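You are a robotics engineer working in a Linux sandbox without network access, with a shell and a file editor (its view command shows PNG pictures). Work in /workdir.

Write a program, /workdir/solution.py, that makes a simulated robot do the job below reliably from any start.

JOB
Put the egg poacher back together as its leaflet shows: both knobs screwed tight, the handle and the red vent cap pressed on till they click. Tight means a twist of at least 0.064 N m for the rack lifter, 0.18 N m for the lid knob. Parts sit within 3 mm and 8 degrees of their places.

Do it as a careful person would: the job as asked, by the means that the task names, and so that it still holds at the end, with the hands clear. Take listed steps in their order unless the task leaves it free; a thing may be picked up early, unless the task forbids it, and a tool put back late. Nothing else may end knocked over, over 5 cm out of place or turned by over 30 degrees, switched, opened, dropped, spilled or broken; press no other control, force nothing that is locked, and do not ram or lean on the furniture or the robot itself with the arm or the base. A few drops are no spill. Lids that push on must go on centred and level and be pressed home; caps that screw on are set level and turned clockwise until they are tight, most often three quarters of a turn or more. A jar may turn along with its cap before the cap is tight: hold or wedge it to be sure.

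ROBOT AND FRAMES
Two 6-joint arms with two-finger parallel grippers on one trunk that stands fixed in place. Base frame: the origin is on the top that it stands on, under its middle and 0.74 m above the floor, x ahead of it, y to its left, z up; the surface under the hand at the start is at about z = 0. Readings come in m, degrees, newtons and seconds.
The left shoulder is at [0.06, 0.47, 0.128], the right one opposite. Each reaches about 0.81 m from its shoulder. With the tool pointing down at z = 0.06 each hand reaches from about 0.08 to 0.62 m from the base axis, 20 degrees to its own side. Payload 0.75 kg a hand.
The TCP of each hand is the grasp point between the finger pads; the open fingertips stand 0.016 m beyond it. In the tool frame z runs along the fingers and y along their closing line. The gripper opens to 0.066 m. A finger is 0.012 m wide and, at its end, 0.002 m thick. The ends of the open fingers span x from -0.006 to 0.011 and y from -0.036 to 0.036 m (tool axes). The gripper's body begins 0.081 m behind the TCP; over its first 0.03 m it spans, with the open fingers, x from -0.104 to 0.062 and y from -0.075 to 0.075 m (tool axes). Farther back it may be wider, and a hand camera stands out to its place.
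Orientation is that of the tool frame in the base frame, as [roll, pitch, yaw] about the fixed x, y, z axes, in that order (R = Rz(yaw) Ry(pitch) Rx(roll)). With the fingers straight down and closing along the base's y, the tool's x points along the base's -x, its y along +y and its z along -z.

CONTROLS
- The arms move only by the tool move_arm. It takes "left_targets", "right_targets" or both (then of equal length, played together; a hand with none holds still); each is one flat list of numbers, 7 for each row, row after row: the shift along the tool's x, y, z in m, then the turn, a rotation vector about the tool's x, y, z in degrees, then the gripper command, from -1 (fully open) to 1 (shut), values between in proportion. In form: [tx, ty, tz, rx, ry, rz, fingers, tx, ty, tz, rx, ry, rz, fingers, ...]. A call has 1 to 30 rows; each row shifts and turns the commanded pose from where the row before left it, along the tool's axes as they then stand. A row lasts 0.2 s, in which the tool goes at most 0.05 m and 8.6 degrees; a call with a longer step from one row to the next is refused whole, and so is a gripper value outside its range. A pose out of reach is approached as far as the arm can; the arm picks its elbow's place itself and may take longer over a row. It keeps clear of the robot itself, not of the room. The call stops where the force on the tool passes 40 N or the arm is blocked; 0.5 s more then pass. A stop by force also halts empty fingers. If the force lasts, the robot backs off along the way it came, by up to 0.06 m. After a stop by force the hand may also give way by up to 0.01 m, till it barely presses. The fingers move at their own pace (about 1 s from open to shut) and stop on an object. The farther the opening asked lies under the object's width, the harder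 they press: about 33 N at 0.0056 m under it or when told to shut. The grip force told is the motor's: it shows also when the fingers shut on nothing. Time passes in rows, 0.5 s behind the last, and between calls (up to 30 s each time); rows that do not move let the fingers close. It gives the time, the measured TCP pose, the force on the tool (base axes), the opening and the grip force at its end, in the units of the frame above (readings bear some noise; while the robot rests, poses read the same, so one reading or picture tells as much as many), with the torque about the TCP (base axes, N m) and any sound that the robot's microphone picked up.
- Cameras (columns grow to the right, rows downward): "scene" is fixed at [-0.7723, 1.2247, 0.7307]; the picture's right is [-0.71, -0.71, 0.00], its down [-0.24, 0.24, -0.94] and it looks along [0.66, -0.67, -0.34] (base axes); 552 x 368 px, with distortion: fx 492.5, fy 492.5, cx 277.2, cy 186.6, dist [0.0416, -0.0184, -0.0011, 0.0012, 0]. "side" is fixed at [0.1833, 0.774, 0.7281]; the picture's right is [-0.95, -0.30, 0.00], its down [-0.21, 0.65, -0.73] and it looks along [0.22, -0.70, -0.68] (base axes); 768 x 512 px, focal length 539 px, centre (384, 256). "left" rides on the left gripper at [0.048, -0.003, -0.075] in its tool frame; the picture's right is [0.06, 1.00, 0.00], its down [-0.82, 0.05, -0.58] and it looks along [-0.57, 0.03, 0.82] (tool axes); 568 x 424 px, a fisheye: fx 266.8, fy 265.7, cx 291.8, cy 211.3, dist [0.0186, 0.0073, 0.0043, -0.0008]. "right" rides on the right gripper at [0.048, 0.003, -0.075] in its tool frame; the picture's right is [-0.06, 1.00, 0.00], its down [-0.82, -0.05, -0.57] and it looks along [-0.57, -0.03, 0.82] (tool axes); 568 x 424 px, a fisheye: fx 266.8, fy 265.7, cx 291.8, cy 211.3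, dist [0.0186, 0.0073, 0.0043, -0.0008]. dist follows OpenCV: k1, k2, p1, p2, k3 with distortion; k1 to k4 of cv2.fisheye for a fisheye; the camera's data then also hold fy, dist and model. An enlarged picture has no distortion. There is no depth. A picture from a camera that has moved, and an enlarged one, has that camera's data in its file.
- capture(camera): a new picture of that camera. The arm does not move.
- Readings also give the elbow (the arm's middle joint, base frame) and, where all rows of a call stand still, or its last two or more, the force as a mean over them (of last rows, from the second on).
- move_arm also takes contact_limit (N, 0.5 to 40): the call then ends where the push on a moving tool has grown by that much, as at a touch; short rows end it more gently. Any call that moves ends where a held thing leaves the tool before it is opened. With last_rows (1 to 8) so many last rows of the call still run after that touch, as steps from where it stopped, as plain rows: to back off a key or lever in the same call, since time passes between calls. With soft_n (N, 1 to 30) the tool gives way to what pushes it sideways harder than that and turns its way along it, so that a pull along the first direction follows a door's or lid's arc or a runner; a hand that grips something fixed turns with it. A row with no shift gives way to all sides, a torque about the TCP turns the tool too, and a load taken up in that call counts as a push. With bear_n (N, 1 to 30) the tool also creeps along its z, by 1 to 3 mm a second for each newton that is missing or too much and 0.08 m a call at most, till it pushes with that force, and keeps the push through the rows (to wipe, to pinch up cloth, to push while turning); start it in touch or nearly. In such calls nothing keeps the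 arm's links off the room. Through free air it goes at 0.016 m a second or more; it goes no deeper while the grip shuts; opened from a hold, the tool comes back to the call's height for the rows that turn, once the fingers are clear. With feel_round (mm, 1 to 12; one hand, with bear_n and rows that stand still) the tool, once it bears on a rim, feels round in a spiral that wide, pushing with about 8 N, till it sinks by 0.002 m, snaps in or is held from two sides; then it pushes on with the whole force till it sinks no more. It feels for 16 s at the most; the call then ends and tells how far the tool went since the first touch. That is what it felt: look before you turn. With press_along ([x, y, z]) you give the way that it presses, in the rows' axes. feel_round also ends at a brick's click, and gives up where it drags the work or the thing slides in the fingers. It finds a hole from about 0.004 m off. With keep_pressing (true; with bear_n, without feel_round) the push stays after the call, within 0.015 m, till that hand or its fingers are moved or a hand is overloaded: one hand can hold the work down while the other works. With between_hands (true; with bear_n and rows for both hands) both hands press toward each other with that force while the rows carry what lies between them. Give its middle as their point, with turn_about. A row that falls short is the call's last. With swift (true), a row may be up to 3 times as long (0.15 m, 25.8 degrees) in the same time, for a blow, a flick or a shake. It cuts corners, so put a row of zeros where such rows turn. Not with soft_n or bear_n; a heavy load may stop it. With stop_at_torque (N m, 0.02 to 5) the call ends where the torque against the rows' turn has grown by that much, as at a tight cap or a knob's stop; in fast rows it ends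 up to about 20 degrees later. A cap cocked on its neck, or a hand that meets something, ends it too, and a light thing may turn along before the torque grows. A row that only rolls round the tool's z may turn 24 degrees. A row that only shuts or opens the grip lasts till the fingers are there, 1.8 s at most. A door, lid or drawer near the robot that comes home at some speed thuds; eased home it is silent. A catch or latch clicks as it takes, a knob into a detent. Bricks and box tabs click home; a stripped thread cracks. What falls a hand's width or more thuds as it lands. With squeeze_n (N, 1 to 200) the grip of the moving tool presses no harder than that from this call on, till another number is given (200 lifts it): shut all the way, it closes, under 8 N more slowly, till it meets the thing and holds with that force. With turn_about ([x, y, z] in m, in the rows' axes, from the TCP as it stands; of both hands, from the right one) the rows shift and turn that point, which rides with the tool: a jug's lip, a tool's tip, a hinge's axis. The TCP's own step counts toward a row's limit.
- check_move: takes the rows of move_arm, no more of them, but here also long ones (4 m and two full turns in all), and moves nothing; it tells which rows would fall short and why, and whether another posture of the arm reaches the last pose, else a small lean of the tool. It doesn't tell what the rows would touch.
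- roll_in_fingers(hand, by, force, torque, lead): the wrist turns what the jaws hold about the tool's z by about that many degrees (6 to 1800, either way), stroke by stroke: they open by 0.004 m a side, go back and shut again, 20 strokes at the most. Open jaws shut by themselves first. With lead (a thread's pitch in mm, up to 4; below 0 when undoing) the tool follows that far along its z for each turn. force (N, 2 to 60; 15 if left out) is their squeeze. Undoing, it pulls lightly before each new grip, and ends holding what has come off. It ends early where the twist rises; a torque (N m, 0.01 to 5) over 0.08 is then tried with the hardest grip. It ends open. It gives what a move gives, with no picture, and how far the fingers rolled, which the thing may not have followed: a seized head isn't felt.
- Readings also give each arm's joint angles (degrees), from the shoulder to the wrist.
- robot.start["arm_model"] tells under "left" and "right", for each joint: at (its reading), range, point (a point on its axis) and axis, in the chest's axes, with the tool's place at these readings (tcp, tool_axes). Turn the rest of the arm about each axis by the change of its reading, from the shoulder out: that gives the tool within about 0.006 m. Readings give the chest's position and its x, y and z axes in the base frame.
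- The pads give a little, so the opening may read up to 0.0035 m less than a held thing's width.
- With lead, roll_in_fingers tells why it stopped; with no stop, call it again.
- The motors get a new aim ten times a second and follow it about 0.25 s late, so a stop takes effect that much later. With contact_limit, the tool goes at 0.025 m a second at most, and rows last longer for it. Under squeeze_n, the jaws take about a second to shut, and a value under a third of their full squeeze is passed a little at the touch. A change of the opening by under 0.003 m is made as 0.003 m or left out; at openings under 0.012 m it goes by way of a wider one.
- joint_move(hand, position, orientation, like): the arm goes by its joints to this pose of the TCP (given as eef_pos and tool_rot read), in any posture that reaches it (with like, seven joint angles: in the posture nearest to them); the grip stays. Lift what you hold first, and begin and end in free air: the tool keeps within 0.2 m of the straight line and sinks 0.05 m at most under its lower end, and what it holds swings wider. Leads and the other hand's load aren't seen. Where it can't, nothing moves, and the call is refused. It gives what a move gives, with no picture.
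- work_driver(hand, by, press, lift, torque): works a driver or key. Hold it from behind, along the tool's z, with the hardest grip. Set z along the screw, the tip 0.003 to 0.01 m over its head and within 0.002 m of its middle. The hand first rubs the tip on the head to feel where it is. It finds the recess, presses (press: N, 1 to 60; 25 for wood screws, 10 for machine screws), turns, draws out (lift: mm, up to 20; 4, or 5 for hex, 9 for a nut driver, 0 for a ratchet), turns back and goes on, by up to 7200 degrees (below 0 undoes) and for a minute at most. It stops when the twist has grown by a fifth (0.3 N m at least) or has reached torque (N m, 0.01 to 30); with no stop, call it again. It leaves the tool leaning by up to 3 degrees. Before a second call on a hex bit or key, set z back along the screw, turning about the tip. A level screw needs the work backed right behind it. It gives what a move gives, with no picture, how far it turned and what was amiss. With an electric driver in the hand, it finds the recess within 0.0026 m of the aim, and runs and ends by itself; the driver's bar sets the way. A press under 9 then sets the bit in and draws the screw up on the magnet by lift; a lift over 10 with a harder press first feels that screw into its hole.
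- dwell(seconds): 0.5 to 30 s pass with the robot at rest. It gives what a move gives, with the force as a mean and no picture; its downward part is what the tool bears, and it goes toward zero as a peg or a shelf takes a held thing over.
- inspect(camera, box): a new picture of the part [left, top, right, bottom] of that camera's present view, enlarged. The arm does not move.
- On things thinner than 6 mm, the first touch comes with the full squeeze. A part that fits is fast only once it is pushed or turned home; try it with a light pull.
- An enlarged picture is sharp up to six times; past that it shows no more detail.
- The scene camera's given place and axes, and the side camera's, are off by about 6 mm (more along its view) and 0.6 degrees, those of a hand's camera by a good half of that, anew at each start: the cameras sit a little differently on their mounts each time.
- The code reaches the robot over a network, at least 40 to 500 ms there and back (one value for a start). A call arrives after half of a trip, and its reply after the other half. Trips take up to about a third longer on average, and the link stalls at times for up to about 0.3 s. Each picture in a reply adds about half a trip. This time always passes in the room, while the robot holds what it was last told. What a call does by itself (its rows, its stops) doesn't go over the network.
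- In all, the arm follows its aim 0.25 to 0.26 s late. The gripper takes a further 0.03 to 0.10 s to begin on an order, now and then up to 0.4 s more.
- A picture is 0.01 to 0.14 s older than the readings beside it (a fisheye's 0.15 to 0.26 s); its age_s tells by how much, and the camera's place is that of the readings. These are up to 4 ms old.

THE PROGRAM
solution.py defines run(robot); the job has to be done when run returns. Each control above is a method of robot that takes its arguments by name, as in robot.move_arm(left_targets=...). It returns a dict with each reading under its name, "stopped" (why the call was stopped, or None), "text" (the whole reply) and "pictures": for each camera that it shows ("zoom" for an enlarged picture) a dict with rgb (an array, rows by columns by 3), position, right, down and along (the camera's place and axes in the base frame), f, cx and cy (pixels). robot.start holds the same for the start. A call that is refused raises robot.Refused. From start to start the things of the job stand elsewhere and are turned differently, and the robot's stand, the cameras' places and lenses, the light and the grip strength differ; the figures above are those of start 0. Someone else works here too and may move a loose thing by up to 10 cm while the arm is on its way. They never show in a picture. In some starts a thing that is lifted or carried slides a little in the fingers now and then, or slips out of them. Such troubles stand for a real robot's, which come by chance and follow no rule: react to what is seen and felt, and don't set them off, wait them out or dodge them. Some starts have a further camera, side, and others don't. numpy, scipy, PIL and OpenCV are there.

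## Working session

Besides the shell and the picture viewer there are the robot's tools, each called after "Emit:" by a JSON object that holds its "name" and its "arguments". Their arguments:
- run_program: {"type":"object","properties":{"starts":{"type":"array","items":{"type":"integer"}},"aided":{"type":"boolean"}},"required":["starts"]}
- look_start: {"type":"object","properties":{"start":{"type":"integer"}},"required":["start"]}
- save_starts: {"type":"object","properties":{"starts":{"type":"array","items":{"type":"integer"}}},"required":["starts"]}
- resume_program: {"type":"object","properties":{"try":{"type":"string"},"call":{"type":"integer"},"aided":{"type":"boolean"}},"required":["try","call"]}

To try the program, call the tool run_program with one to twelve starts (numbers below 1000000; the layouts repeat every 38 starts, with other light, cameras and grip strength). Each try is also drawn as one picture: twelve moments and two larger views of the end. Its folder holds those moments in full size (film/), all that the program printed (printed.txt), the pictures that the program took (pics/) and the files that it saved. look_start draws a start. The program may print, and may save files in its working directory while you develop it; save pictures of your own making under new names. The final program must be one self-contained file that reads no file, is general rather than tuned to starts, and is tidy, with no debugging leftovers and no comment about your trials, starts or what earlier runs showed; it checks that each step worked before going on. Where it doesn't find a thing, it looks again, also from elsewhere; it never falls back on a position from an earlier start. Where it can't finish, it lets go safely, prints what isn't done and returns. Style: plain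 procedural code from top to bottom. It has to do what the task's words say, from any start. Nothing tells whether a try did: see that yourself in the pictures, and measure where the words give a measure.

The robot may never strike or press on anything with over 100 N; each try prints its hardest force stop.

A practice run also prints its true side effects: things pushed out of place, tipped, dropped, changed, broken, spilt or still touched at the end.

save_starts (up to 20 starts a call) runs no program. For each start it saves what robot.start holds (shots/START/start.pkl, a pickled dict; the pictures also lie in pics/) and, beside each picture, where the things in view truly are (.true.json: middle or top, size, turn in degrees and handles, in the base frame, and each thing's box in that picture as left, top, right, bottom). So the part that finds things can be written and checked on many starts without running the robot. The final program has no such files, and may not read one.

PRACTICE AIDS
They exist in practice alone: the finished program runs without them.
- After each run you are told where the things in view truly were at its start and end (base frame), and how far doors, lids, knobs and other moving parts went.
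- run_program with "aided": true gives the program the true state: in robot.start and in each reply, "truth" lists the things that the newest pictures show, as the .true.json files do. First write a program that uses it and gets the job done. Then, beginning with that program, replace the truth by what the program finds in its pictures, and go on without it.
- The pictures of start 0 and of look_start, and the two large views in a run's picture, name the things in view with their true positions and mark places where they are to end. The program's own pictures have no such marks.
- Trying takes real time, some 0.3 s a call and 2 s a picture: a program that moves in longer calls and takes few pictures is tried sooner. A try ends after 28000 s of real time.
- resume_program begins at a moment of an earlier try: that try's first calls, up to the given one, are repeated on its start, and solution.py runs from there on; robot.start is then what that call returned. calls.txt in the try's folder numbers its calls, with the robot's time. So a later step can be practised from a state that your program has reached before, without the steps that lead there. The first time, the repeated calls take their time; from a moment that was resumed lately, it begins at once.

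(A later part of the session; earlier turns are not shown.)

```bash
cd /workdir && cat src/70_steps.py
```

```text
# ---------------------------------------------------------------- fitting the parts

def fitting(base, seat, entry, rest, press=0, twist=0, peek=(30, 0)):
    """How a part is fitted (mm): its base and its seat there, how far above the seat it first meets
    the base and where it comes to rest, the push (N) or the twist (N m) that takes it home from there,
    and the shift along the tool's x and y from which the seat shows past the part."""
    return SimpleNamespace(base=base, seat=shift(MM * np.array(seat)), entry=entry * MM, rest=rest * MM,
                           press=press, twist=twist, peek=MM * np.array([*peek, 0]))


FITS = {
    "rack": fitting("pan", (0, 0, 28), 30, 0, peek=(0, 0)),
    "handle": fitting("pan", (178.5, 0, 36), 12, 5, press=22, peek=(-30, 45)),
    "cup": fitting("rack", (50, 0, -17.5), 27, 0),
    "lifter": fitting("rack", (0, 0, 8.5), 11, 6, twist=0.11),
    "lid": fitting("pan", (0, 0, 52), 7, 0, peek=(0, 0)),
    "cap": fitting("lid", (0, 46, 24.2), 8.5, 1, press=16),
    "guard": fitting("lid", (0, 0, 22.3), 17.5, 0),
    "knob": fitting("lid", (0, 0, 30.3), 10, 5, twist=0.27),
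}
# Where the fingertips press on a part that has to click, and how far apart they are.
PRESS_SPOT = {"handle": ((-0.063, 0, 0.0176), 0.012), "cap": ((0, 0, 0.0139), 0.004)}
PLAY = 1.5 * MM                 # how far a fitted part may sit off its seat's axis
PAN_REACH = 0.548               # the pan's axis must be this near the right shoulder for screwing


def bear_down(hand, rows, force, rotate=(0, 0, 0), **options):
    nudge(hand, np.zeros(3), rotate, rows, bear_n=force, press_along=[float(x) for x in -tool(hand)[2, :3]], **options)


def is_in_place(thing, base, view):
    """Looks past a part in the fingers where its base is; tells whether the view shows that.

    A cup may hide most of the rack, which goes with the pan; for the handle, the pan's tongue has to show.
    """
    marks = [base, the("pan")] if thing.kind == "cup" else [base]
    if all(refit(mark, [view], side=3 * MM, height=1.5 * MM, yaw=2 * DEG) < 0.33 for mark in marks):
        return False
    if thing.kind != "handle":
        return True
    share, pose = find_yaw(base, [view])
    return share > 0.5 and abs(yaw_of(inverse(base.pose) @ pose)) < 0.5 * DEG


def offer(hand, base, seat):
    """Slides the part in the fingers onto its seat, as far as it goes freely."""
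    thing = state.load
    how = FITS[thing.kind]

    def goal(above):
        return shift(0, 0, above) @ levelled(base.pose) @ seat @ inverse(state.in_hand)

    for _ in range(3):
        hovers = [shift(goal(0)[:3, :3] @ (how.peek * [1, side, 1]) * LEVEL) @ goal(how.entry + 0.03)
                  for side in (1, -1)]
        travel(hand, min(hovers, key=lambda pose: strain(hand, pose)))
        refit_held(hand)
        wide = thing.kind in ("rack", "lid", "cup")
        view = look_at(hand, apply(goal(0), state.grasp.on_tool), 0.15 if wide else 0.075)
        if not is_in_place(thing, base, past_load(view)):
            raise Trouble(f"the {base.kind} is no longer where it was")
        move(hand, goal(how.entry + 0.02), tries=1)
        centre_on(hand, goal(0), within=1 * MM)
        sink_to(hand, goal(how.entry + 5 * MM))
        refit_held(hand)
        centre_on(hand, goal(0), within=1 * MM if wide else 0.4 * MM)
        by, rotate = correction(hand, goal(0))
        if norm(by[:2]) > 4 * MM or norm(rotate) > 5 * DEG:
            raise Trouble(f"the {thing.kind} could not be lined up with its seat")
        state.heard = ""
        end = goal(how.rest + state.grasp.drop)
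        enough = max(2.5 * MM, 0.3 * (how.entry - how.rest))
        sink_to(hand, end)
        if height_over(hand, end) > enough and thing.kind not in STEEL:
            relax(hand)
            bear_down(hand, 2, 10, feel_round=3)
        if height_over(hand, end) < enough:
            return
        relax(hand)
        rise(hand, 0.02)
    raise Trouble(f"the {thing.kind} did not go onto the {base.kind}")


def has_clicked():
    return state.heard.rfind("snap") > state.heard.rfind("pop")


def press_on_top(hand, thing):
    """Presses a part that has been let go with the fingertips; so it is free to line itself up."""
    spot, width = PRESS_SPOT[thing.kind]
    held = thing.pose @ inverse(state.in_hand)
    goal = shift(apply(thing.pose, spot) - apply(held, (0.004, 0, TIP))) @ held
    set_fingers(hand, width)
    centre_on(hand, goal, within=1 * MM)
    sink_to(hand, goal)
    for force in range(FITS[thing.kind].press, 31, 2):
        if not has_clicked():
            bear_down(hand, 5, force)
    relax(hand)
    rise(hand, 0.03)


def press_home(hand, seated):
    """Presses the part in the fingers down till it clicks, and lets it go."""
    thing = state.load
    bear_down(hand, 10, FITS[thing.kind].press)
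    if not has_clicked() and height_over(hand, seated @ inverse(state.in_hand)) > 4 * MM:
        raise Trouble(f"the {thing.kind} does not go down onto its seat")
    let_go(hand, 0.02)
    if not has_clicked():
        press_on_top(hand, thing)
    if not has_clicked():
        raise Trouble(f"the {thing.kind} did not click")


def resting(thing, seat):
    """Where a part comes to rest that is let go on this seat."""
    how = FITS[thing.kind]
    return levelled(the(how.base).pose) @ shift(0, 0, how.rest) @ seat


def sits_on(thing, seat, turned):
    """Whether a part, as last seen, rests on this seat, turned by no more than that.

    A cup that is level and that low can only be in its hole.
    """
    miss = inverse(resting(thing, seat)) @ thing.pose
    aside = 0.012 if thing.kind == "cup" else 5 * MM
    return (norm(place_of(miss)[:2]) < aside and miss[2, 3] < 4 * MM and tilt_of(miss) * RADIUS[thing.kind] < 3 * MM
            and (thing.kind in ROUND or abs(yaw_of(miss)) < turned))


def note_fitted(thing, seat):
    """Notes a part as fitted. It has little play on its seat; if it is seen farther off, the pan has moved."""
    miss = (place_of(thing.pose) - place_of(resting(thing, seat))) * LEVEL
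    carry(the("pan"), shift(miss * (1 - PLAY / max(norm(miss), PLAY))))
    thing.base = the(FITS[thing.kind].base)


def is_seen_on(hand, thing, seat):
    """Looks from where the hand is whether a part that has been let go sits where it should."""
    view = look_at(hand, middle_of(thing), max(RADIUS[thing.kind] + 0.03, 0.08))
    thing.pose = resting(thing, seat)
    if thing.kind != "lid":
        refit(the(FITS[thing.kind].base), [view], side=3 * MM, yaw=1 * DEG)
        thing.pose = resting(thing, seat)
    share = refit(thing, [view], side=3 * MM, height=2.5 * MM, tilt=2 * DEG)
    return share > 0.4 and sits_on(thing, seat, 4 * DEG)


def fit_part(thing, seats):
    """One attempt to take a loose part to one of these seats; tells whether it is there now."""
    how = FITS[thing.kind]
    base = the(how.base)
    examine(thing)
    if not how.press and any(norm(place_of(thing.pose) - place_of(resting(thing, seat))) < 0.015 for seat in seats):
        examine(base, state.working)
        for seat in seats:
            if sits_on(thing, seat, 5 * DEG):
                note_fitted(thing, seat)
                return True
    goals = [base.pose @ seat for seat in seats]
    way = best_way([way for way in ways_to_pick(thing) if way.grasp.fits], goals)
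    if way is None:
        if not (onward := ways_to_seat(thing.kind, goals)):
            raise Trouble(f"the seat of the {thing.kind} is out of reach")
        make_way(thing, onward)
        return False
    seat = inverse(base.pose) @ way.goal
    pick(thing, way)
    offer(way.hand, base, seat)
    if how.press:
        press_home(way.hand, levelled(base.pose) @ seat)
        thing.pose = base.pose @ seat
    else:
        let_go(way.hand, 0.009 if thing.kind == "cup" else 0.02)
        if not is_seen_on(way.hand, thing, seat):
            return False
    note_fitted(thing, seat)
    return True


def persist(what, attempt, *arguments):
    """Repeats an attempt till it has a result, and returns that; clears up after each trouble."""
    troubles, shaken = 0, False
    for _ in range(12):
        try:
            if shaken:
                shaken = False
                examine(the("lid") if the("lid").base else the("pan"), sides=3)
            if result := attempt(*arguments):
                return result
        except Trouble as trouble:
            print(f"{what}: {trouble}")
            free_the_hand()
            troubles, shaken = troubles + 1, True
            if troubles == 5:
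                break
    raise Trouble(f"{what} could not be done")


def install(kind, thing=None, seat=None):
    seats = twins(kind, FITS[kind].seat if seat is None else seat)
    persist(f"fitting the {kind}", fit_part, thing or the(kind), seats)


# ---------------------------------------------------------------- moving the pan

def in_the_way(goal):
    """The room that the pan and its handle need to stand at the goal, and the parts in that room."""
    pan = the("pan")
    path = [make_thing("pan", shift(t * (place_of(goal) - place_of(pan.pose))) @ pan.pose) for t in (0.3, 0.65, 1)]
    room = path + [make_thing("handle", goal @ FITS["handle"].seat)]
    blockers = []
    for thing in loose():
        tall = height_map(state.things, extra=path if thing.kind == "handle" else room) > 0.045
        gaps = distance_from(tall & (height_map(state.things) <= 0.045))
        nearest = height_at(gaps, apply(thing.pose, POINTS[thing.kind])).min()
        if nearest < 6 * MM or height_at(gaps, middle_of(thing)) < 0.032:
            blockers.append(thing)
    return room, blockers


def pan_goal():
    """Where the right arm can turn the knobs: near the pan's place, with little in the way."""
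    pan = the("pan")
    out = (place_of(pan.pose) - SHOULDER["right"]) * LEVEL
    if 0.4 < norm(out) < PAN_REACH + 6 * MM:
        return pan.pose
    steps = [PAN_REACH * heading(bearing(out) + swing * DEG) - out for swing in (0, 1, -1, 2, -2, 3, -3)]
    best = min(steps, key=lambda step: norm(step) / 0.015 + len(in_the_way(shift(step) @ pan.pose)[1]))
    return shift(best) @ pan.pose


def drag_pan(goal):
    """Pinches the pan's rim and draws it to the goal."""
    pan, hand = the("pan"), "right"
    step = place_of(goal) - place_of(pan.pose)
    way = heading(bearing(step))
    pinch = min((tool_at(0.0965 * way + [0, 0, 0.052], bearing(way) + side * np.pi / 2) @ shift(-0.0035, 0, -0.011)
                 for side in (1, -1)), key=lambda pose: strain(hand, shift(place_of(pan.pose)) @ pose))
    travel(hand, shift(place_of(pan.pose) + [0, 0, 0.045]) @ pinch)
    if refit(pan, [look(hand)], side=3 * MM, yaw=1 * DEG) < 0.3:
        raise Trouble("the pan is no longer where it was")
    set_fingers(hand, 0.02)
    start = shift(place_of(pan.pose)) @ pinch
    centre_on(hand, start, within=1.5 * MM)
    sink_to(hand, start)
    set_fingers(hand, 0)
    start = tool(hand)
    for _ in range(20):
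        by = correction(hand, shift(step) @ start)[0]
        if norm(by[:2]) < 2 * MM or not nudge(hand, by * min(1, 0.012 / norm(by)), rows=2):
            break
    set_pose(pan, shift((place_of(tool(hand)) - place_of(start)) * LEVEL) @ pan.pose)
    relax(hand)
    set_fingers(hand, 0.02)
    rise(hand, 0.04)


def place_pan():
    """One round of clearing the pan's way and drawing it into reach; tells whether it stands there."""
    examine(the("pan"), "right")
    goal = pan_goal()
    state.reserved, blockers = in_the_way(goal)
    for thing in blockers:
        examine(thing)
        if among(thing, in_the_way(goal)[1]):
            make_way(thing)
    if in_the_way(goal)[1]:
        return False
    if goal is the("pan").pose:
        return True
    drag_pan(goal)
    return False


# ---------------------------------------------------------------- screwing

HEAD = {"lifter": (0.025, 0.021), "knob": (0.028, 0.037)}      # the TCP's height over the foot; the width
BEARING = {"lifter": 5, "knob": 9}      # the push (N) while a knob is run down
STROKE = 255 * DEG


def stand_over(thing, roll):
    """Brings the open fingers round a knob, on its axis, with the wrist at this roll."""
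    hand = "right"
    place = place_of(thing.pose) + [0, 0, HEAD[thing.kind][0]]
    if abs(wrist_roll(hand) - roll) > 10 * DEG:
        roll_to(hand, roll, 23 * DEG)
    goal = tool_at(place, yaw_of(tool(hand) @ DOWN))
    if tool(hand)[2, 3] < place[2] - 2 * MM:
        move(hand, shift(0, 0, 3 * MM) @ goal, within=3 * MM, tries=2)
    centre_on(hand, goal, within=0.8 * MM)
    sink_to(hand, goal, short=1.5 * MM, most=8)


def stroke(thing, angle, pace, force, twist):
    """Grips a knob, turns it bearing down, opens and turns back; tells whether the twist stopped it."""
    hand, count = "right", round(angle / pace)
    back = int(angle / (23.5 * DEG)) + 1
    loose_grip = grip_for(HEAD[thing.kind][1] + 0.013)
    rows = ([(np.eye(4), 1)] + [(spin(angle / count), 1)] * count + [(shift(0, 0, -3 * MM), loose_grip)]
            + [(spin(-angle / back), loose_grip)] * back)
    if play(hand, rows, bear_n=force, stop_at_torque=twist):
        return False
    reason = state.reply["stopped"]
    state.arm[hand].grip = 1
    relax(hand)
    set_fingers(hand, HEAD[thing.kind][1] + 0.013)
    if "torque" not in reason:
        raise Trouble(f"the hand was stopped: {reason}")
    return True


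def come_over(thing):
    """Brings the right hand over a knob and looks where that stands."""
    hand, base = "right", thing.base
    out = place_of(thing.pose) - SHOULDER[hand]
    take_turn(hand)
    set_fingers(hand, FULL_OPENING)
    travel(hand, tool_at(place_of(thing.pose) + [0, 0, 0.065] - 0.02 * heading(bearing(out)), bearing(out)))
    if refit(thing, [look_at(hand, middle_of(thing), 0.045)], side=3 * MM, height=0.5 * MM) < 0.4:
        raise Trouble(f"the {thing.kind} is not on the {base.kind}")
    move(hand, tool_at(place_of(thing.pose) + [0, 0, 0.05], bearing(out)), tries=1)
    set_fingers(hand, HEAD[thing.kind][1] + 0.013)


def is_tight(thing):
    """Tries a knob with a slow turn, pressing its base down firmly; tells whether that met the twist needed."""
    stand_over(thing, -30 * DEG)
    return stroke(thing, 50 * DEG, 2 * DEG, 15, FITS[thing.kind].twist)


def screw_down(thing):
    """Turns a knob till it is tight."""
    how = FITS[thing.kind]
    come_over(thing)
    lowest = (thing.base.pose @ how.seat)[2, 3]
    for _ in range(16):
        stand_over(thing, -STROKE / 2)
        if stroke(thing, STROKE, 15 * DEG, BEARING[thing.kind], 0.8 * how.twist) and is_tight(thing):
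            thing.pose[2, 3] = lowest
            rise("right", 0.035)
            return True
        thing.pose[2, 3] = max(thing.pose[2, 3] - 0.7 * MM, lowest)
    raise Trouble(f"the {thing.kind} does not get tight")


def square_up(thing):
    """Looks how a knob's base is turned to the pan; if it is off, lifts it by the knob, turns it and tightens again."""
    hand, base, pan = "right", thing.base, the("pan")
    examine(base, hand)
    examine(the("handle"), hand)
    pan.pose = shift(place_of(pan.pose)) @ spin(bearing(place_of(the("handle").pose) - place_of(base.pose)))
    off = wrap(yaw_of(base.pose) - yaw_of(pan.pose), np.pi / 2 if base.kind == "rack" else 2 * np.pi)
    if abs(off) < 3 * DEG:
        return True
    come_over(thing)
    stand_over(thing, -off / 2)
    set_fingers(hand, 0)
    start = tool(hand)
    for _ in range(8):
        if height_over(hand, start) < 1.5 * MM:
            nudge(hand, 2.5 * MM * UP)
    roll_to(hand, wrist_roll(hand) + off, 5 * DEG)
    set_pose(base, base.pose @ spin(-off))
    sink_to(hand, start @ spin(off), short=0.5 * MM, most=8)
    relax(hand)
    set_fingers(hand, HEAD[thing.kind][1] + 0.013)
    tight = is_tight(thing)
    rise(hand, 0.035)
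    if not tight:
        screw_down(thing)
    return False


def screw_on(kind):
    install(kind)
    persist(f"tightening the {kind}", screw_down, the(kind))
    persist(f"squaring the {FITS[kind].base}", square_up, the(kind))


# ---------------------------------------------------------------- the job

CUP_SEATS = [spin(yaw) @ FITS["cup"].seat for yaw in ANY_YAW[3::6]]


def check(kind, hand):
    return persist(f"looking at the {kind}", examine, the(kind), hand)


def install_cups():
    """The cups nearest to the right arm go into the holes farthest from the left one."""
    for seat in sorted(CUP_SEATS, key=lambda seat: -norm(place_of(the("rack").pose @ seat) - SHOULDER["left"])):
        install("cup", min(loose("cup"), key=lambda cup: norm(middle_of(cup) - SHOULDER["right"])), seat)


def turned_cups():
    """The cups in the rack whose tabs do not point outward, each with its seat."""
    views, turned = check("rack", "right"), []
    for cup in [thing for thing in state.things if thing.kind == "cup"]:
        seat = min(CUP_SEATS, key=lambda seat: norm(place_of(resting(cup, seat)) - place_of(cup.pose)))
        if abs(yaw_of(inverse(resting(cup, seat)) @ find_yaw(cup, views)[1])) > 4.5 * DEG:
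            turned.append((cup, seat))
    return turned


def install_lifter():
    """Screws the lifter on; cups that have crept round in their holes meanwhile are set in anew."""
    screw_on("lifter")
    for cup, seat in turned_cups():
        cup.base = None
        install("cup", cup, seat)


def install_rack():
    check("pan", "right")
    install("rack")


def install_handle():
    persist("bringing the pan into reach", place_pan)
    install("handle")
    persist("keeping the pan in reach", place_pan)
    state.reserved = []
    check("rack", "right")


def install_lid():
    check("pan", "left")
    install("lid")


STEPS = [
    ("finding the parts", lambda: find_all(calibrate())),
    ("the rack", install_rack),
    ("the handle", install_handle),
    ("the cups", install_cups),
    ("the rack lifter", install_lifter),
    ("the lid", install_lid),
    ("the vent cap", lambda: install("cap")),
    ("the finger guard", lambda: install("guard")),
    ("the lid knob", lambda: screw_on("knob")),
]


def run(robot):
    begin(robot)
    for done, (name, step) in enumerate(STEPS):
        try:
            step()
        except Trouble as trouble:
            print(f"Stopped: {trouble}. Not done: {', '.join(name for name, _ in STEPS[done:])}.")
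            break
    else:
        print("The egg poacher is put together.")
    try:
        take_turn(None)
    except Trouble as trouble:
        print(f"The hand could not be parked: {trouble}.")
```

```bash
cd /workdir && cat tmp/cupchk.py; cat src/30_vision.py; cat src/45_find.py
```

```text
from dev import *
from multiprocessing import Pool
def one(f):
    thing,views,D=load_kept(f[5:])
    if not the('lifter').base or sum(t.kind=='cup' and t.base is not None for t in state.things)<4: return None
    if not work_out_pose(thing,views): return f,'none'
    out=[]
    T=[t for t in D['truth'] if t['name']=='poaching cup']; rk=[t for t in D['truth'] if t['name']=='poacher rack']
    for cup in [t for t in state.things if t.kind=='cup']:
        seat = min(CUP_SEATS, key=lambda seat: norm(place_of(resting(cup, seat)) - place_of(cup.pose)))
        y0=yaw_of(inverse(resting(cup,seat))@find_yaw(cup,views)[1])
        cup.base=None
        s=refit(cup,views,side=3*MM,height=2.5*MM,tilt=2*DEG); y1=yaw_of(inverse(resting(cup,seat))@cup.pose)
        m=inverse(resting(cup,seat))@find_yaw(cup,views)[1]
        cup.base=thing
        t=min(T,key=lambda t:norm(np.array(t['centre'])-middle_of(cup)))
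        ty=wrap(t['yaw']-rk[0]['yaw']-45,90) if rk else np.nan
        out.append((f[5:-14],s,norm(m[:2,3])/MM,m[2,3]/MM,tilt_of(m)/DEG,y0/DEG,y1/DEG,yaw_of(m)/DEG,ty,t['tilt']))
    return out
if __name__=='__main__':
    with Pool(2) as p: R=[r for r in p.map(one,sorted(glob.glob('runs/06[012]_*/*exam_rack.pkl')),1) if r]
    R=[x for r in R if r[1]!='none' for x in r]; A=np.array([r[1:] for r in R],float)
    print(len(A),'share',np.percentile(A[:,0],[0,5,50]),'lat',np.percentile(A[:,1],[50,95,100]),'z',np.percentile(A[:,2],[50,95,100]),'tilt',np.percentile(A[:,3],[50,95,99,100]))
    for k in (4,5,6): e=A[:,k]-A[:,7]; print('yaw err',np.nanpercentile(e,[0,5,50,95,100]))
    for r in R:
        if r[4]>1.6 or r[9]>1 or abs(r[7])>4.5 or abs(r[8])>4: print(r[0],np.round(r[1:],1))
# ---------------------------------------------------------------- pictures

def to_pixels(view, points):
    """Camera-frame points to pixels."""
    x, y, z = np.moveaxis(points, -1, 0)
    if view.dist is None:
        scale = 1 / np.maximum(z, 1e-3)
    else:
        radius = np.hypot(x, y) + 1e-12
        angle = np.arctan2(radius, z)
        scale = angle * np.polyval([*view.dist[::-1], 1], angle ** 2) / radius
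    return np.stack([x * scale, y * scale], -1) * view.focal + view.centre


def make_view(hand, picture, width):
    camera = shift(picture["position"])
    axes = np.c_[picture["right"], picture["down"], picture["along"]]
    camera[:3, :3] = Rotation.from_matrix(axes).as_matrix()
    return SimpleNamespace(
        hand=hand, heights=None, read_camera=camera, width=width, rgb=picture["rgb"], dist=picture.get("dist"),
        focal=np.array([picture["f"], picture.get("fy", picture["f"])]),
        centre=np.array([picture["cx"], picture["cy"]]),
        image=cv2.GaussianBlur(np.sqrt(picture["rgb"].astype(np.float32) + 8), (0, 0), 0.7))


def locate_view(view):
    """Gives a view its true poses and the mask of what the fingers and the lens leave free."""
    arm = state.arm[view.hand]
    view.tool = with_offsets(view.hand, view.read_camera @ inverse(arm.read_mount), arm.offsets)
    view.camera = view.tool @ arm.mount
    hidden = paint(view, finger_solids(view.width), inverse(arm.mount))
    if view.dist is not None:
        v, u = np.indices(hidden.shape)
        hidden[np.hypot(u - view.centre[0], v - view.centre[1]) > 1.07 * view.focal[0]] = 1
    margin = 2 * int(view.focal[0] * 0.008) + 1
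    view.free = cv2.dilate(hidden, np.ones((margin, margin), np.uint8)) == 0
    view.free[[0, 1, -2, -1]] = view.free[:, [0, 1, -2, -1]] = False
    return view


def past_load(view):
    """The view without what the part in the fingers covers; the lid is glass, and the rack has holes."""
    kind, pose = state.load.kind, inverse(state.arm[view.hand].mount) @ state.in_hand
    hidden = paint(view, [] if kind == "lid" else BULK[kind], pose)
    if kind == "rack":
        hidden[paint(view, [round_solid((29, 7), at=at) for at in HOLES], pose) > 0] = 0
    return SimpleNamespace(**{**vars(view), "free": view.free & (cv2.dilate(hidden, disc(5)) == 0)})


def settle():
    """A picture is older than the readings beside it, so the arm has to have stood for a while."""
    note(ask("dwell", seconds=0.5))


def look(hand):
    """A new wide picture."""
    settle()
    picture = ask("capture", camera=hand)["pictures"][hand]
    return locate_view(make_view(hand, picture, opening(hand)))


def look_at(hand, place, radius):
    """A new enlarged picture of a ball round this place."""
    settle()
    arm = state.arm[hand]
    seen = apply(inverse(tool(hand) @ arm.mount), place)
    height, width = arm.lens.rgb.shape[:2]
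    half = np.clip(arm.lens.focal[0] * np.arctan(radius / norm(seen)), 35, 190)
    u, v = np.clip(to_pixels(arm.lens, seen), half, [width - half, height - half])
    box = [round(float(edge)) for edge in (u - half, v - half, u + half, v + half)]
    picture = ask("inspect", camera=hand, box=box)["pictures"]["zoom"]
    return locate_view(make_view(hand, picture, opening(hand)))


def sample(image, pixels):
    pixels = pixels.astype(np.float32)
    return cv2.remap(image, pixels[..., 0], pixels[..., 1], cv2.INTER_LINEAR,
                     borderMode=cv2.BORDER_REPLICATE)


def is_free(view, pixels):
    u = np.clip(np.round(pixels[..., 0]), 0, view.free.shape[1] - 1).astype(int)
    v = np.clip(np.round(pixels[..., 1]), 0, view.free.shape[0] - 1).astype(int)
    return view.free[v, u]


def hull(points):
    """The indices of a convex solid's outline, clockwise on the picture (camera-frame points)."""
    flat = points[:, :2] / np.maximum(points[:, 2:], 2 * MM)
    return cv2.convexHull(flat.astype(np.float32), returnPoints=False)[:, 0], flat


def paint(view, solids, pose):
    """The mask of convex solids that lie at this pose in the camera's frame."""
    mask = np.zeros(view.rgb.shape[:2], np.uint8)
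    for solid in solids:
        points = apply(pose, solid)
        corners = points[hull(points)[0]]
        along = np.linspace(0, 1, 6, endpoint=False)[:, None, None]
        border = (corners + along * (np.roll(corners, -1, 0) - corners)).swapaxes(0, 1)
        pixels = np.clip(to_pixels(view, border.reshape(-1, 3)), -4000, 4000)
        cv2.fillPoly(mask, [np.round(pixels * 8).astype(np.int32)], 1, shift=3)
    return mask


def outline(shape, pose):
    """Points and tangents on a shape's edges as a camera sees them, and which are its outline."""
    points, tangents = [np.zeros((0, 3))], [np.zeros((0, 3))]
    hulls = [hull(apply(pose, solid)) for solid in shape.solids]
    for solid, (order, _) in zip(shape.solids, hulls):
        corners = solid[np.r_[order, order[0]]]
        length = np.r_[0, np.cumsum(norm(np.diff(corners, axis=0)))]
        at = np.arange(shape.spacing / 2, length[-1], shape.spacing)
        edge = np.searchsorted(length, at) - 1
        way = (corners[edge + 1] - corners[edge]) / np.diff(length)[edge, None]
        spots = corners[edge] + way * (at - length[edge])[:, None]
        seen = apply(pose, spots)
        keep = seen[:, 2] > 0.02
        for other, (border, flat) in zip(shape.solids, hulls):
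            if other is not solid:
                side = np.roll(flat[border], -1, 0) - flat[border]
                gap = (seen[:, :2] / seen[:, 2:])[:, None] - flat[border]
                depth = (side[:, 0] * gap[..., 1] - side[:, 1] * gap[..., 0]) / (norm(side) + 1e-12)
                keep &= depth.min(1) < -0.001
        points.append(spots[keep])
        tangents.append(way[keep])
    outer = [np.ones(sum(map(len, points)), bool)]
    eye = place_of(inverse(pose))
    lines = [line for line in shape.lines if line[2] * (eye[2] - line[0][0, 2]) >= 0]
    return (np.vstack(points + [line[0] for line in lines]), np.vstack(tangents + [line[1] for line in lines]),
            np.concatenate(outer + [np.full(len(line[0]), line[2] == 0) for line in lines]))


def find_edges(view, shape, pose, window):
    """Seeks the picture's edges across a shape's edges, up to window (m) away from them."""
    points, tangents, outer = outline(shape, pose)
    seen = apply(pose, points)
    pixels = to_pixels(view, seen)
    keep = is_free(view, pixels) & (seen[:, 2] > 0.02)
    if view.heights is not None:
        keep &= in_sight(view.heights, place_of(view.camera), apply(view.camera, seen))
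    if not keep.any():
        return None
    points, pixels, outer, seen = points[keep], pixels[keep], outer[keep], seen[keep]
    along = to_pixels(view, apply(pose, points + 1e-4 * tangents[keep])) - pixels
    along /= norm(along)[:, None] + 1e-12
    across = np.c_[along[:, 1], -along[:, 0]]
    reach = max(1.5, max(window, shape.rough) * view.focal[0] / np.median(norm(seen)))
    stride = max(0.5, reach / 16)
    offsets = np.arange(-reach - 2 * stride, reach + 2.1 * stride, stride)
    spots = pixels[:, None] + offsets[:, None] * across[:, None]
    profile = sum(sample(view.image, spots + side * along[:, None]) for side in (-2, 0, 2)) / 3
    fall = (profile[:, :-2] - profile[:, 2:]) / np.sqrt(2 * stride)
    strength = norm(fall)
    if shape.tint is not None:
        strength[outer] = fall[outer] @ shape.tint
    strength *= is_free(view, spots[:, 1:-1])
    offsets = offsets[1:-1]
    before, here, after = strength[:, :-2], strength[:, 1:-1], strength[:, 2:]
    merit = np.minimum(here, 1.0) * (here > before) * (here >= after)
    best = (merit * np.exp(-(offsets[1:-1] / reach) ** 2)).argmax(1)
    a, b, c, found = (each[np.arange(len(best)), best] for each in (before, here, after, merit))
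    miss = offsets[best + 1] + stride * (a - c) / (2 * np.minimum(a - 2 * b + c, -1e-6))
    return SimpleNamespace(points=points, across=across, reach=reach, miss=miss,
                           pixels=pixels + miss[:, None] * across,
                           weight=np.clip((found - shape.faint) / shape.faint, 0, 1))


def fit(sights, spread, windows, start=0.0):
    """Fits parameters, known to lie within spread of zero, to the pictures' edges.

    sights(x) lists each view with a shape and that shape's pose in the camera's frame.
    Returns the parameters and the share of the edges in sight that were found in their place.
    """
    spread = np.array(spread, float)
    x, share = start / spread, 0.0
    for window in windows:
        now = sights(x * spread)
        nearby = [sights((x + 1e-3 * unit) * spread) for unit in np.eye(len(x))]
        slopes, misses, weights = [np.zeros((0, len(x)))], [np.zeros(0)], [np.zeros(0)]
        for k, (view, shape, pose) in enumerate(now):
            edges = find_edges(view, shape, pose, window)
            if edges is None:
                continue
            pixels = to_pixels(view, np.array(
                [apply(each[k][2], edges.points) for each in [now] + nearby]))
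            slopes.append(((pixels[1:] - pixels[0]) * edges.across).sum(2).T * 3e3 / edges.reach)
            misses.append(3 * edges.miss / edges.reach)
            weights.append(edges.weight)
        slope, miss, weight = np.vstack(slopes), np.concatenate(misses), np.concatenate(weights)
        step = np.zeros(len(x))
        for _ in range(6):
            trust = 0.3 * weight / (1 + (miss - slope @ step) ** 2) ** 2
            step = np.linalg.solve(slope.T * trust @ slope + np.eye(len(x)),
                                   slope.T * trust @ miss - x)
        x += step
        share = np.sum((abs(miss - slope @ step) < 1.5) * (weight > 0.3)) / max(len(miss), 25)
    return x * spread, share


def fit_firmly(sights, spread, windows, starts):
    """Like fit; unless that explains nearly all edges, a clearly better fit from another start wins."""
    x, share = fit(sights, spread, windows)
    for start in starts:
        if share < 0.85:
            other = fit(sights, spread, windows[2:], start)
            if other[1] > share + 0.08:
                x, share = other
    return x, share


def displaced(pose, x, about):
    """A pose shifted by x[:3] and turned about a point by x[3:6] (base axes)."""
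    return shift(about + x[:3]) @ turn(x[3:6]) @ shift(-about) @ pose


def windows_from(widest, narrowest=0.7 * MM):
    count = int(np.log(widest / narrowest) / np.log(1.5)) + 2
    return np.geomspace(widest, narrowest, count)


def screened(views, *things):
    """The views that show the first part, knowing what the parts not named hide of it."""
    heights = height_map(things)
    points = apply(things[0].pose, POINTS[things[0].kind][::7])
    return [SimpleNamespace(**{**vars(view), "heights": heights}) for view in views
            if is_free(view, to_pixels(view, apply(inverse(view.camera), points))).any()]


def layers_of(thing):
    """The shapes that show where a part is, its own outline first, each with the part it is of."""
    layers = [(SHAPES[other.kind], other) for other in fitted_to(thing) if other.kind not in STEEL]
    if not layers and thing.kind in KEYS:
        layers = [(KEYS[thing.kind], thing)]
    return [(SHAPES[thing.kind], thing)] + layers


def slides_of(thing):
    """The shifts that its edges hardly show: those along the handle's length."""
    return [slide * MM * thing.pose[:3, 0] for slide in range(-72, 73, 6) if slide and thing.kind == "handle"]


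def refit(thing, views, side=5 * MM, height=1 * MM, tilt=0.3 * DEG, yaw=4 * DEG):
    """Refines a part's pose, which is known that well; returns the share of its edges found."""
    layers = [(view, shape, inverse(view.camera), owner.pose)
              for shape, owner in layers_of(thing) for view in screened(views, owner)]
    about = middle_of(thing)

    def sights(x):
        change = displaced(np.eye(4), x, about)
        return [(view, shape, camera @ change @ pose) for view, shape, camera, pose in layers]

    starts = [np.r_[aside, 0, 0, 0] for aside in [side * heading(way) for way in ANY_YAW[::4]] + slides_of(thing)]
    x, share = fit_firmly(sights, [side, side, height, tilt, tilt, yaw], windows_from(2.2 * side), starts)
    if share > 0.3:
        set_pose(thing, displaced(thing.pose, x, about))
    return share


# ---------------------------------------------------------------- finding the parts

STEP = 0.003
GRID = np.stack(np.meshgrid(np.arange(-0.03, 0.6, STEP), np.arange(-0.52, 0.58, STEP), [0.0]), -1)[:, :, 0]
# Where a part is sought: the height of a level cut through it, and its radius there (mm).
CUTS = {"pan": (58, 96.5), "lid": (10, 99), "rack": (8, 93), "cup": (25, 34), "cap": (8, 7.5),
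        "handle": (10, 12), "guard": (6, 22), "knob": (20, 18.5), "lifter": (15, 10)}


def greenness(rgb):
    return rgb[..., 1] / np.sqrt(rgb[..., 0] * rgb[..., 2])


def colour_match(view, kind):
    """How much each pixel has the colour of this kind of part, from 0 to 1."""
    rgb = cv2.GaussianBlur(view.rgb.astype(np.float32), (0, 0), 0.8) + 3
    red, green, blue = np.moveaxis(rgb, -1, 0)
    teal = np.clip(((green + blue) / (2 * red) - 1.2) / 0.2, 0, 1)
    if kind == "cup":
        return teal
    if kind == "cap":
        return np.clip((red / green - 1.7) / 0.4, 0, 1)
    light = rgb.max(2)
    size = round(0.27 * view.focal[0])
    ground = cv2.morphologyEx(light, cv2.MORPH_CLOSE, np.ones((size, size), np.uint8))
    grey = np.clip((1.08 - greenness(rgb) / state.arm[view.hand].cast) / 0.04, 0, 1)
    return np.clip((np.log(ground / light) - 0.5) / 0.35, 0, 1) * (1 - teal) * grey


def edge_ways(image):
    """Each pixel's edge as a complex number: its strength, up to 1, and twice its direction."""
    slope = cv2.Sobel(image, cv2.CV_32F, 1, 0) + 1j * cv2.Sobel(image, cv2.CV_32F, 0, 1)
    square = (slope ** 2).sum(2)
    return square / (abs(square) + 6)


def seen_from_above(views, kind, heights, level):
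    """What the views show, on average, on a cut at these heights over the table, and where they do."""
    points = GRID.copy()
    points[..., 2] = level
    total, count = 0, np.zeros(GRID.shape[:2], np.float32)
    for view in views:
        eye = place_of(view.camera)
        pixels = to_pixels(view, apply(inverse(view.camera), points))
        shown = is_free(view, pixels) & (norm(points - eye) < 2.2 * (eye[2] - level))
        shown[shown] = in_sight(heights, eye, points[shown])
        if kind in STEEL:
            shown = cv2.erode(shown.astype(np.uint8), disc(1)) > 0
            total = total + shown * edge_ways(sample(view.image, pixels))
        else:
            total = total + shown * sample(colour_match(view, kind), pixels)
        count += shown
    return total / np.maximum(count, 1), (count > 0).astype(np.float32)


def mean_under(kernel, values, known):
    total = cv2.filter2D(values.astype(np.float32), -1, kernel.astype(np.float32))
    weight = cv2.filter2D(known, -1, abs(kernel).astype(np.float32))
    return total / np.maximum(weight, 0.6 * abs(kernel).sum())


def candidates(kind, views, without=None, count=3):
    """The likeliest upright poses of such a part, each with a score up to 1."""
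    cut, radius = MM * np.array(CUTS[kind])
    heights = height_map([without], margin=4 * MM)
    support = np.full(GRID.shape[:2], BOARD_TOP) if kind in STEEL else height_at(heights, GRID)
    if without and without.base:
        support[:], heights[:] = without.pose[2, 3], 0
    values, known = seen_from_above(views, kind, heights, support + cut)
    for thing in state.things:
        if thing is not without and thing.kind not in STEEL and kind not in STEEL and not is_covered(thing):
            corners = (apply(thing.pose, POINTS[thing.kind]) - GRID[0, 0])[:, :2] / STEP
            border = cv2.convexHull(np.round(corners).astype(np.int32))
            cv2.fillConvexPoly(known, border, 0)
            cv2.polylines(known, [border], True, 0, 3)
    spot = STEP * (np.arange(-36, 37) + 1j * np.arange(-36, 37)[:, None])
    yaws, scores = np.arange(0, 180, 5) * DEG if kind == "handle" else [0], []
    for yaw in yaws:
        if kind in STEEL:
            ring = np.exp(-((abs(spot) - radius) / (2.5 * MM)) ** 2)
            way = np.exp(2j * np.angle(spot))
            scores.append(0.64 * (mean_under(ring * way.real, values.real, known)
                                  + mean_under(ring * way.imag, values.imag, known)))
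        else:
            local = spot * np.exp(-1j * yaw)
            half = 0.063 * (kind == "handle")
            beyond = abs(local - np.clip(local.real, -half, half)) - radius
            scores.append(mean_under(1.0 * (beyond < 0), values * known, known)
                          - mean_under(1.0 * (abs(beyond - 6 * MM) < 3 * MM), values * known, known))
    score, found = np.max(scores, 0) * (height_at(height_map(state.things, 0.02), GRID) < 0.02), []
    for thing in state.things:
        if thing is not without and thing.kind in STEEL and kind in STEEL and not thing.base:
            score[norm((GRID - place_of(thing.pose)) * LEVEL) < 0.05] = 0
    for _ in range(count):
        at = np.unravel_index(score.argmax(), score.shape)
        yaw = yaws[np.argmax([each[at] for each in scores])]
        found.append((score[at], shift(GRID[at] + [0, 0, support[at]]) @ spin(yaw)))
        score[norm(GRID - GRID[at]) < min(2 * radius, 0.04)] = 0
    return found


def edge_hits(sights, window):
    """For each edge point in these sights, how well the pictures bear it out, from 0 to 1."""
    found = [find_edges(*sight, window) for sight in sights]
    return np.concatenate([[]] + [edges.weight * np.exp(-(edges.miss / edges.reach) ** 2) for edges in found if edges])


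def share_of(hits):
    return hits.sum() / max(len(hits), 25)


def fit_pose(views, kind, pose, spread, windows, keys=()):
    """Refines a part's pose in pictures that may each be a little off; returns it with its sights.

    spread is how well its x and y, z, tilt and yaw are known; keys are further shapes with their seats on it.
    """
    side, height, tilt, yaw = spread
    about = apply(pose, MIDDLE[kind])

    def sights(x):
        moved = displaced(pose, x, about)
        seen = [shift(*off) @ inverse(view.camera) @ moved for view, off in zip(views, x[6:].reshape(-1, 2))]
        return [(view, shape, at @ seat)
                for shape, seat in [(SHAPES[kind], np.eye(4)), *keys] for view, at in zip(views, seen)]

    x, _ = fit(sights, [side, side, height, tilt, tilt, yaw] + [0.5 * MM] * 2 * len(views), windows)
    return displaced(pose, x, about), sights(x)


def find_yaw(thing, views):
    """The share of the edges off a part's axis that are found at its likeliest turn, and its pose at that turn."""
    keys = [(shape, inverse(thing.pose) @ owner.pose) for shape, owner in layers_of(thing)[1:]]
    views = screened(views, thing, *fitted_to(thing))

    def roughly(pose):
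        return share_of(edge_hits([(view, shape, inverse(view.camera) @ pose @ seat)
                                   for view in views for shape, seat in keys], 2.5 * MM))

    def refined(pose):
        spread = (0.5 * MM, 0.5 * MM, 0.5 * DEG, 3 * DEG)
        moved, sights = fit_pose(views, thing.kind, pose, spread, windows_from(4 * MM), keys)
        return share_of(edge_hits(sights[len(views):], 0.8 * MM)), pose @ spin(yaw_of(inverse(pose) @ moved))

    poses = sorted((thing.pose @ spin(yaw * DEG) for yaw in KEY_YAWS[thing.kind]), key=roughly)
    return max(map(refined, poses[-6:]), key=first)


def ranked_candidates(kind, views, without=None):
    """The likeliest poses of such a part in wide pictures, best first, each with a score up to 2."""
    ranked = []
    for score, pose in candidates(kind, views, without):
        shown = screened(views, make_thing(kind, pose), without)
        pose, sights = fit_pose(shown, kind, pose, (4 * MM, 1 * MM, 0.3 * DEG, 6 * DEG), windows_from(7 * MM, 2 * MM))
        ranked.append((score + share_of(edge_hits(sights, 2 * MM)), pose))
    return sorted(ranked, key=first, reverse=True)


def find_all(views):
    """Finds all parts in the survey's pictures, the large and plain ones first."""
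    for kinds in (["pan"], ["rack", "lid"], *[["cup"]] * 4, ["cap"], ["handle"], ["guard", "knob", "lifter"]):
        kinds = list(kinds)
        while kinds:
            _, pose, kind = max(((*ranked_candidates(kind, views)[0], kind) for kind in kinds), key=first)
            kinds.remove(kind)
            state.things.append(make_thing(kind, pose))
            if kind in ("pan", "cup"):
                state.things[-1].pose = find_yaw(state.things[-1], views)[1]


# The tilts (degrees) at which a part may lie, besides upright and upside down.
TILTS = {"cup": (22, 42, 62, 100, 140, 165), "lifter": (45, 80, 110), "knob": (30, 65, 100), "cap": (60, 90, 120),
         "guard": (20, 45), "handle": (), "rack": (12,), "lid": (12,), "pan": ()}


def has_its_colour(views, kind, pose):
    """Whether the pictures show a part's colour where it would be at this pose."""
    if kind in STEEL:
        return True
    inside = [colour_match(view, kind)[(paint(view, SHAPES[kind].solids, inverse(view.camera) @ pose) > 0) & view.free]
              for view in views]
    return share_of(np.concatenate([[]] + inside)) > 0.22


def middle_by_colour(thing, views):
    """The point near a part's place where all pictures show most of its colour, other parts left out."""
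    points = middle_of(thing) + MM * np.mgrid[-36:37:3, -36:37:3, -36:37:3].reshape(3, 25, -1).T
    others = [apply(other.pose, solid) for other in state.things
              if other is not thing and other.kind not in STEEL for solid in BULK[other.kind]]
    score = np.zeros(points.shape[:2])
    for view in views:
        seen = apply(inverse(view.camera), points)
        match = colour_match(view, thing.kind) * view.free * (paint(view, others, inverse(view.camera)) == 0)
        blur = 0.45 * RADIUS[thing.kind] * view.focal[0] / norm(seen).mean()
        match = cv2.GaussianBlur(match, (0, 0), blur, borderType=cv2.BORDER_CONSTANT)
        score += np.log(sample(match, to_pixels(view, seen)) + 0.02)
    return points.reshape(-1, 3)[score.argmax()]


def ways_to_lie(thing, views):
    """The poses from which a part is sought that does not stand plainly where it was."""
    kind, poses = thing.kind, []
    if kind in ("rack", "lid", "handle", "guard"):
        asides = [np.zeros(3)] + [0.012 * heading(yaw) for yaw in ANY_YAW[::4]] + slides_of(thing)[::2]
        poses += [fallen(thing, shift(aside) @ thing.pose) for aside in asides]
    if kind in ("rack", "lid"):
        poses.append(shift(place_of(resting(thing, FITS[kind].seat))) @ spin(yaw_of(thing.pose)))
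    turns = [np.zeros(3)] + [tilt * DEG * heading(way) for tilt in TILTS[kind] for way in ANY_YAW[::3]]
    middle = middle_of(thing) if kind in (*STEEL, "handle") else middle_by_colour(thing, views)
    centred = spin(yaw_of(thing.pose)) @ shift(-MIDDLE[kind])
    return poses + [shift(middle) @ turn(rotation) @ centred for rotation in turns]


def is_taken(thing, pose):
    """Whether another part is known to be at this place."""
    middle = apply(pose, MIDDLE[thing.kind])
    return any(norm(middle_of(other) - middle) < 0.6 * min(RADIUS[other.kind], RADIUS[thing.kind])
               for other in state.things if other is not thing and other.kind not in STEEL and thing.kind not in STEEL)


def likeliest_pose(thing, views):
    """The pose that explains close pictures of a part best, and the share of its edges that they bear out.

    The pan and what is fitted to it can only have slid; a loose part may lie in any way.
    """
    kind, middle = thing.kind, MIDDLE[thing.kind]
    shown = screened(views, thing)

    def trial(pose, tilt=(3 if kind in STEEL else 10) * DEG):
        pose, sights = fit_pose(shown, kind, pose, (5 * MM, 4 * MM, tilt, 5 * DEG), windows_from(9 * MM))
        hits = edge_hits(sights, 0.8 * MM) * (not is_taken(thing, pose))
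        edges = sum(len(outline(shape, seen)[0]) for _, shape, seen in sights)
        return (hits - 0.5).sum(), hits.sum() / max(len(hits), 0.3 * edges, 1), pose

    def both_ways_up(pose):
        flips = (0, np.pi) if kind in ("lifter", "knob", "cap", "cup") else (0,)
        about = shift(0, 0, 0.0263) if kind == "cup" else shift(middle)
        return [trial(pose @ about @ turn(0, flip, 0) @ inverse(about)) for flip in flips]

    if not among(thing, loose()):
        trials = [trial(levelled(thing.pose), 0.1 * DEG)]
        if trials[0][1] < 0.8:
            trials += [trial(shift(slide * heading(way)) @ levelled(thing.pose), 0.1 * DEG)
                       for slide in (0.01, 0.02) for way in ANY_YAW[::4]]
        _, share, pose = max(trials, key=first)
        return pose, share
    trials = both_ways_up(thing.pose)
    if max(trials, key=first)[1] < 0.8:
        trials += map(trial, ways_to_lie(thing, views))
        for count in (3, 2):
            for _, _, pose in sorted(trials, key=first)[-count:]:
                trials += both_ways_up(pose)
    _, share, pose = max(trials, key=first)
    if tilt_of(pose) < 35 * DEG:
        _, upright_share, upright = trial(shift(apply(pose, middle)) @ spin(yaw_of(pose)) @ shift(-middle), 0.1 * DEG)
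        if upright_share > 0.85 * share:
            return upright, upright_share
    return pose, share


def work_out_pose(thing, views):
    """Finds in close pictures how a part lies; tells whether they show it."""
    kind = thing.kind
    if kind == "rack" and thing.base:
        pose, share = likeliest_pose(thing.base, views)
        if share > 0.62:
            set_pose(thing.base, pose)
    pose, share = likeliest_pose(thing, views)
    if share < (0.55 if among(thing, loose()) else 0.62) or not has_its_colour(screened(views, thing), kind, pose):
        return False
    if kind in ROUND and tilt_of(pose) > 2 * DEG:
        pose = shift(place_of(pose)) @ spin(bearing(pose[:3, 2])) @ turn(0, tilt_of(pose), 0)
    set_pose(thing, pose)
    if kind in KEYS:
        share, pose = find_yaw(thing, views)
        if share > 0.5 or kind != "pan":
            set_pose(thing, pose)
    return True
```

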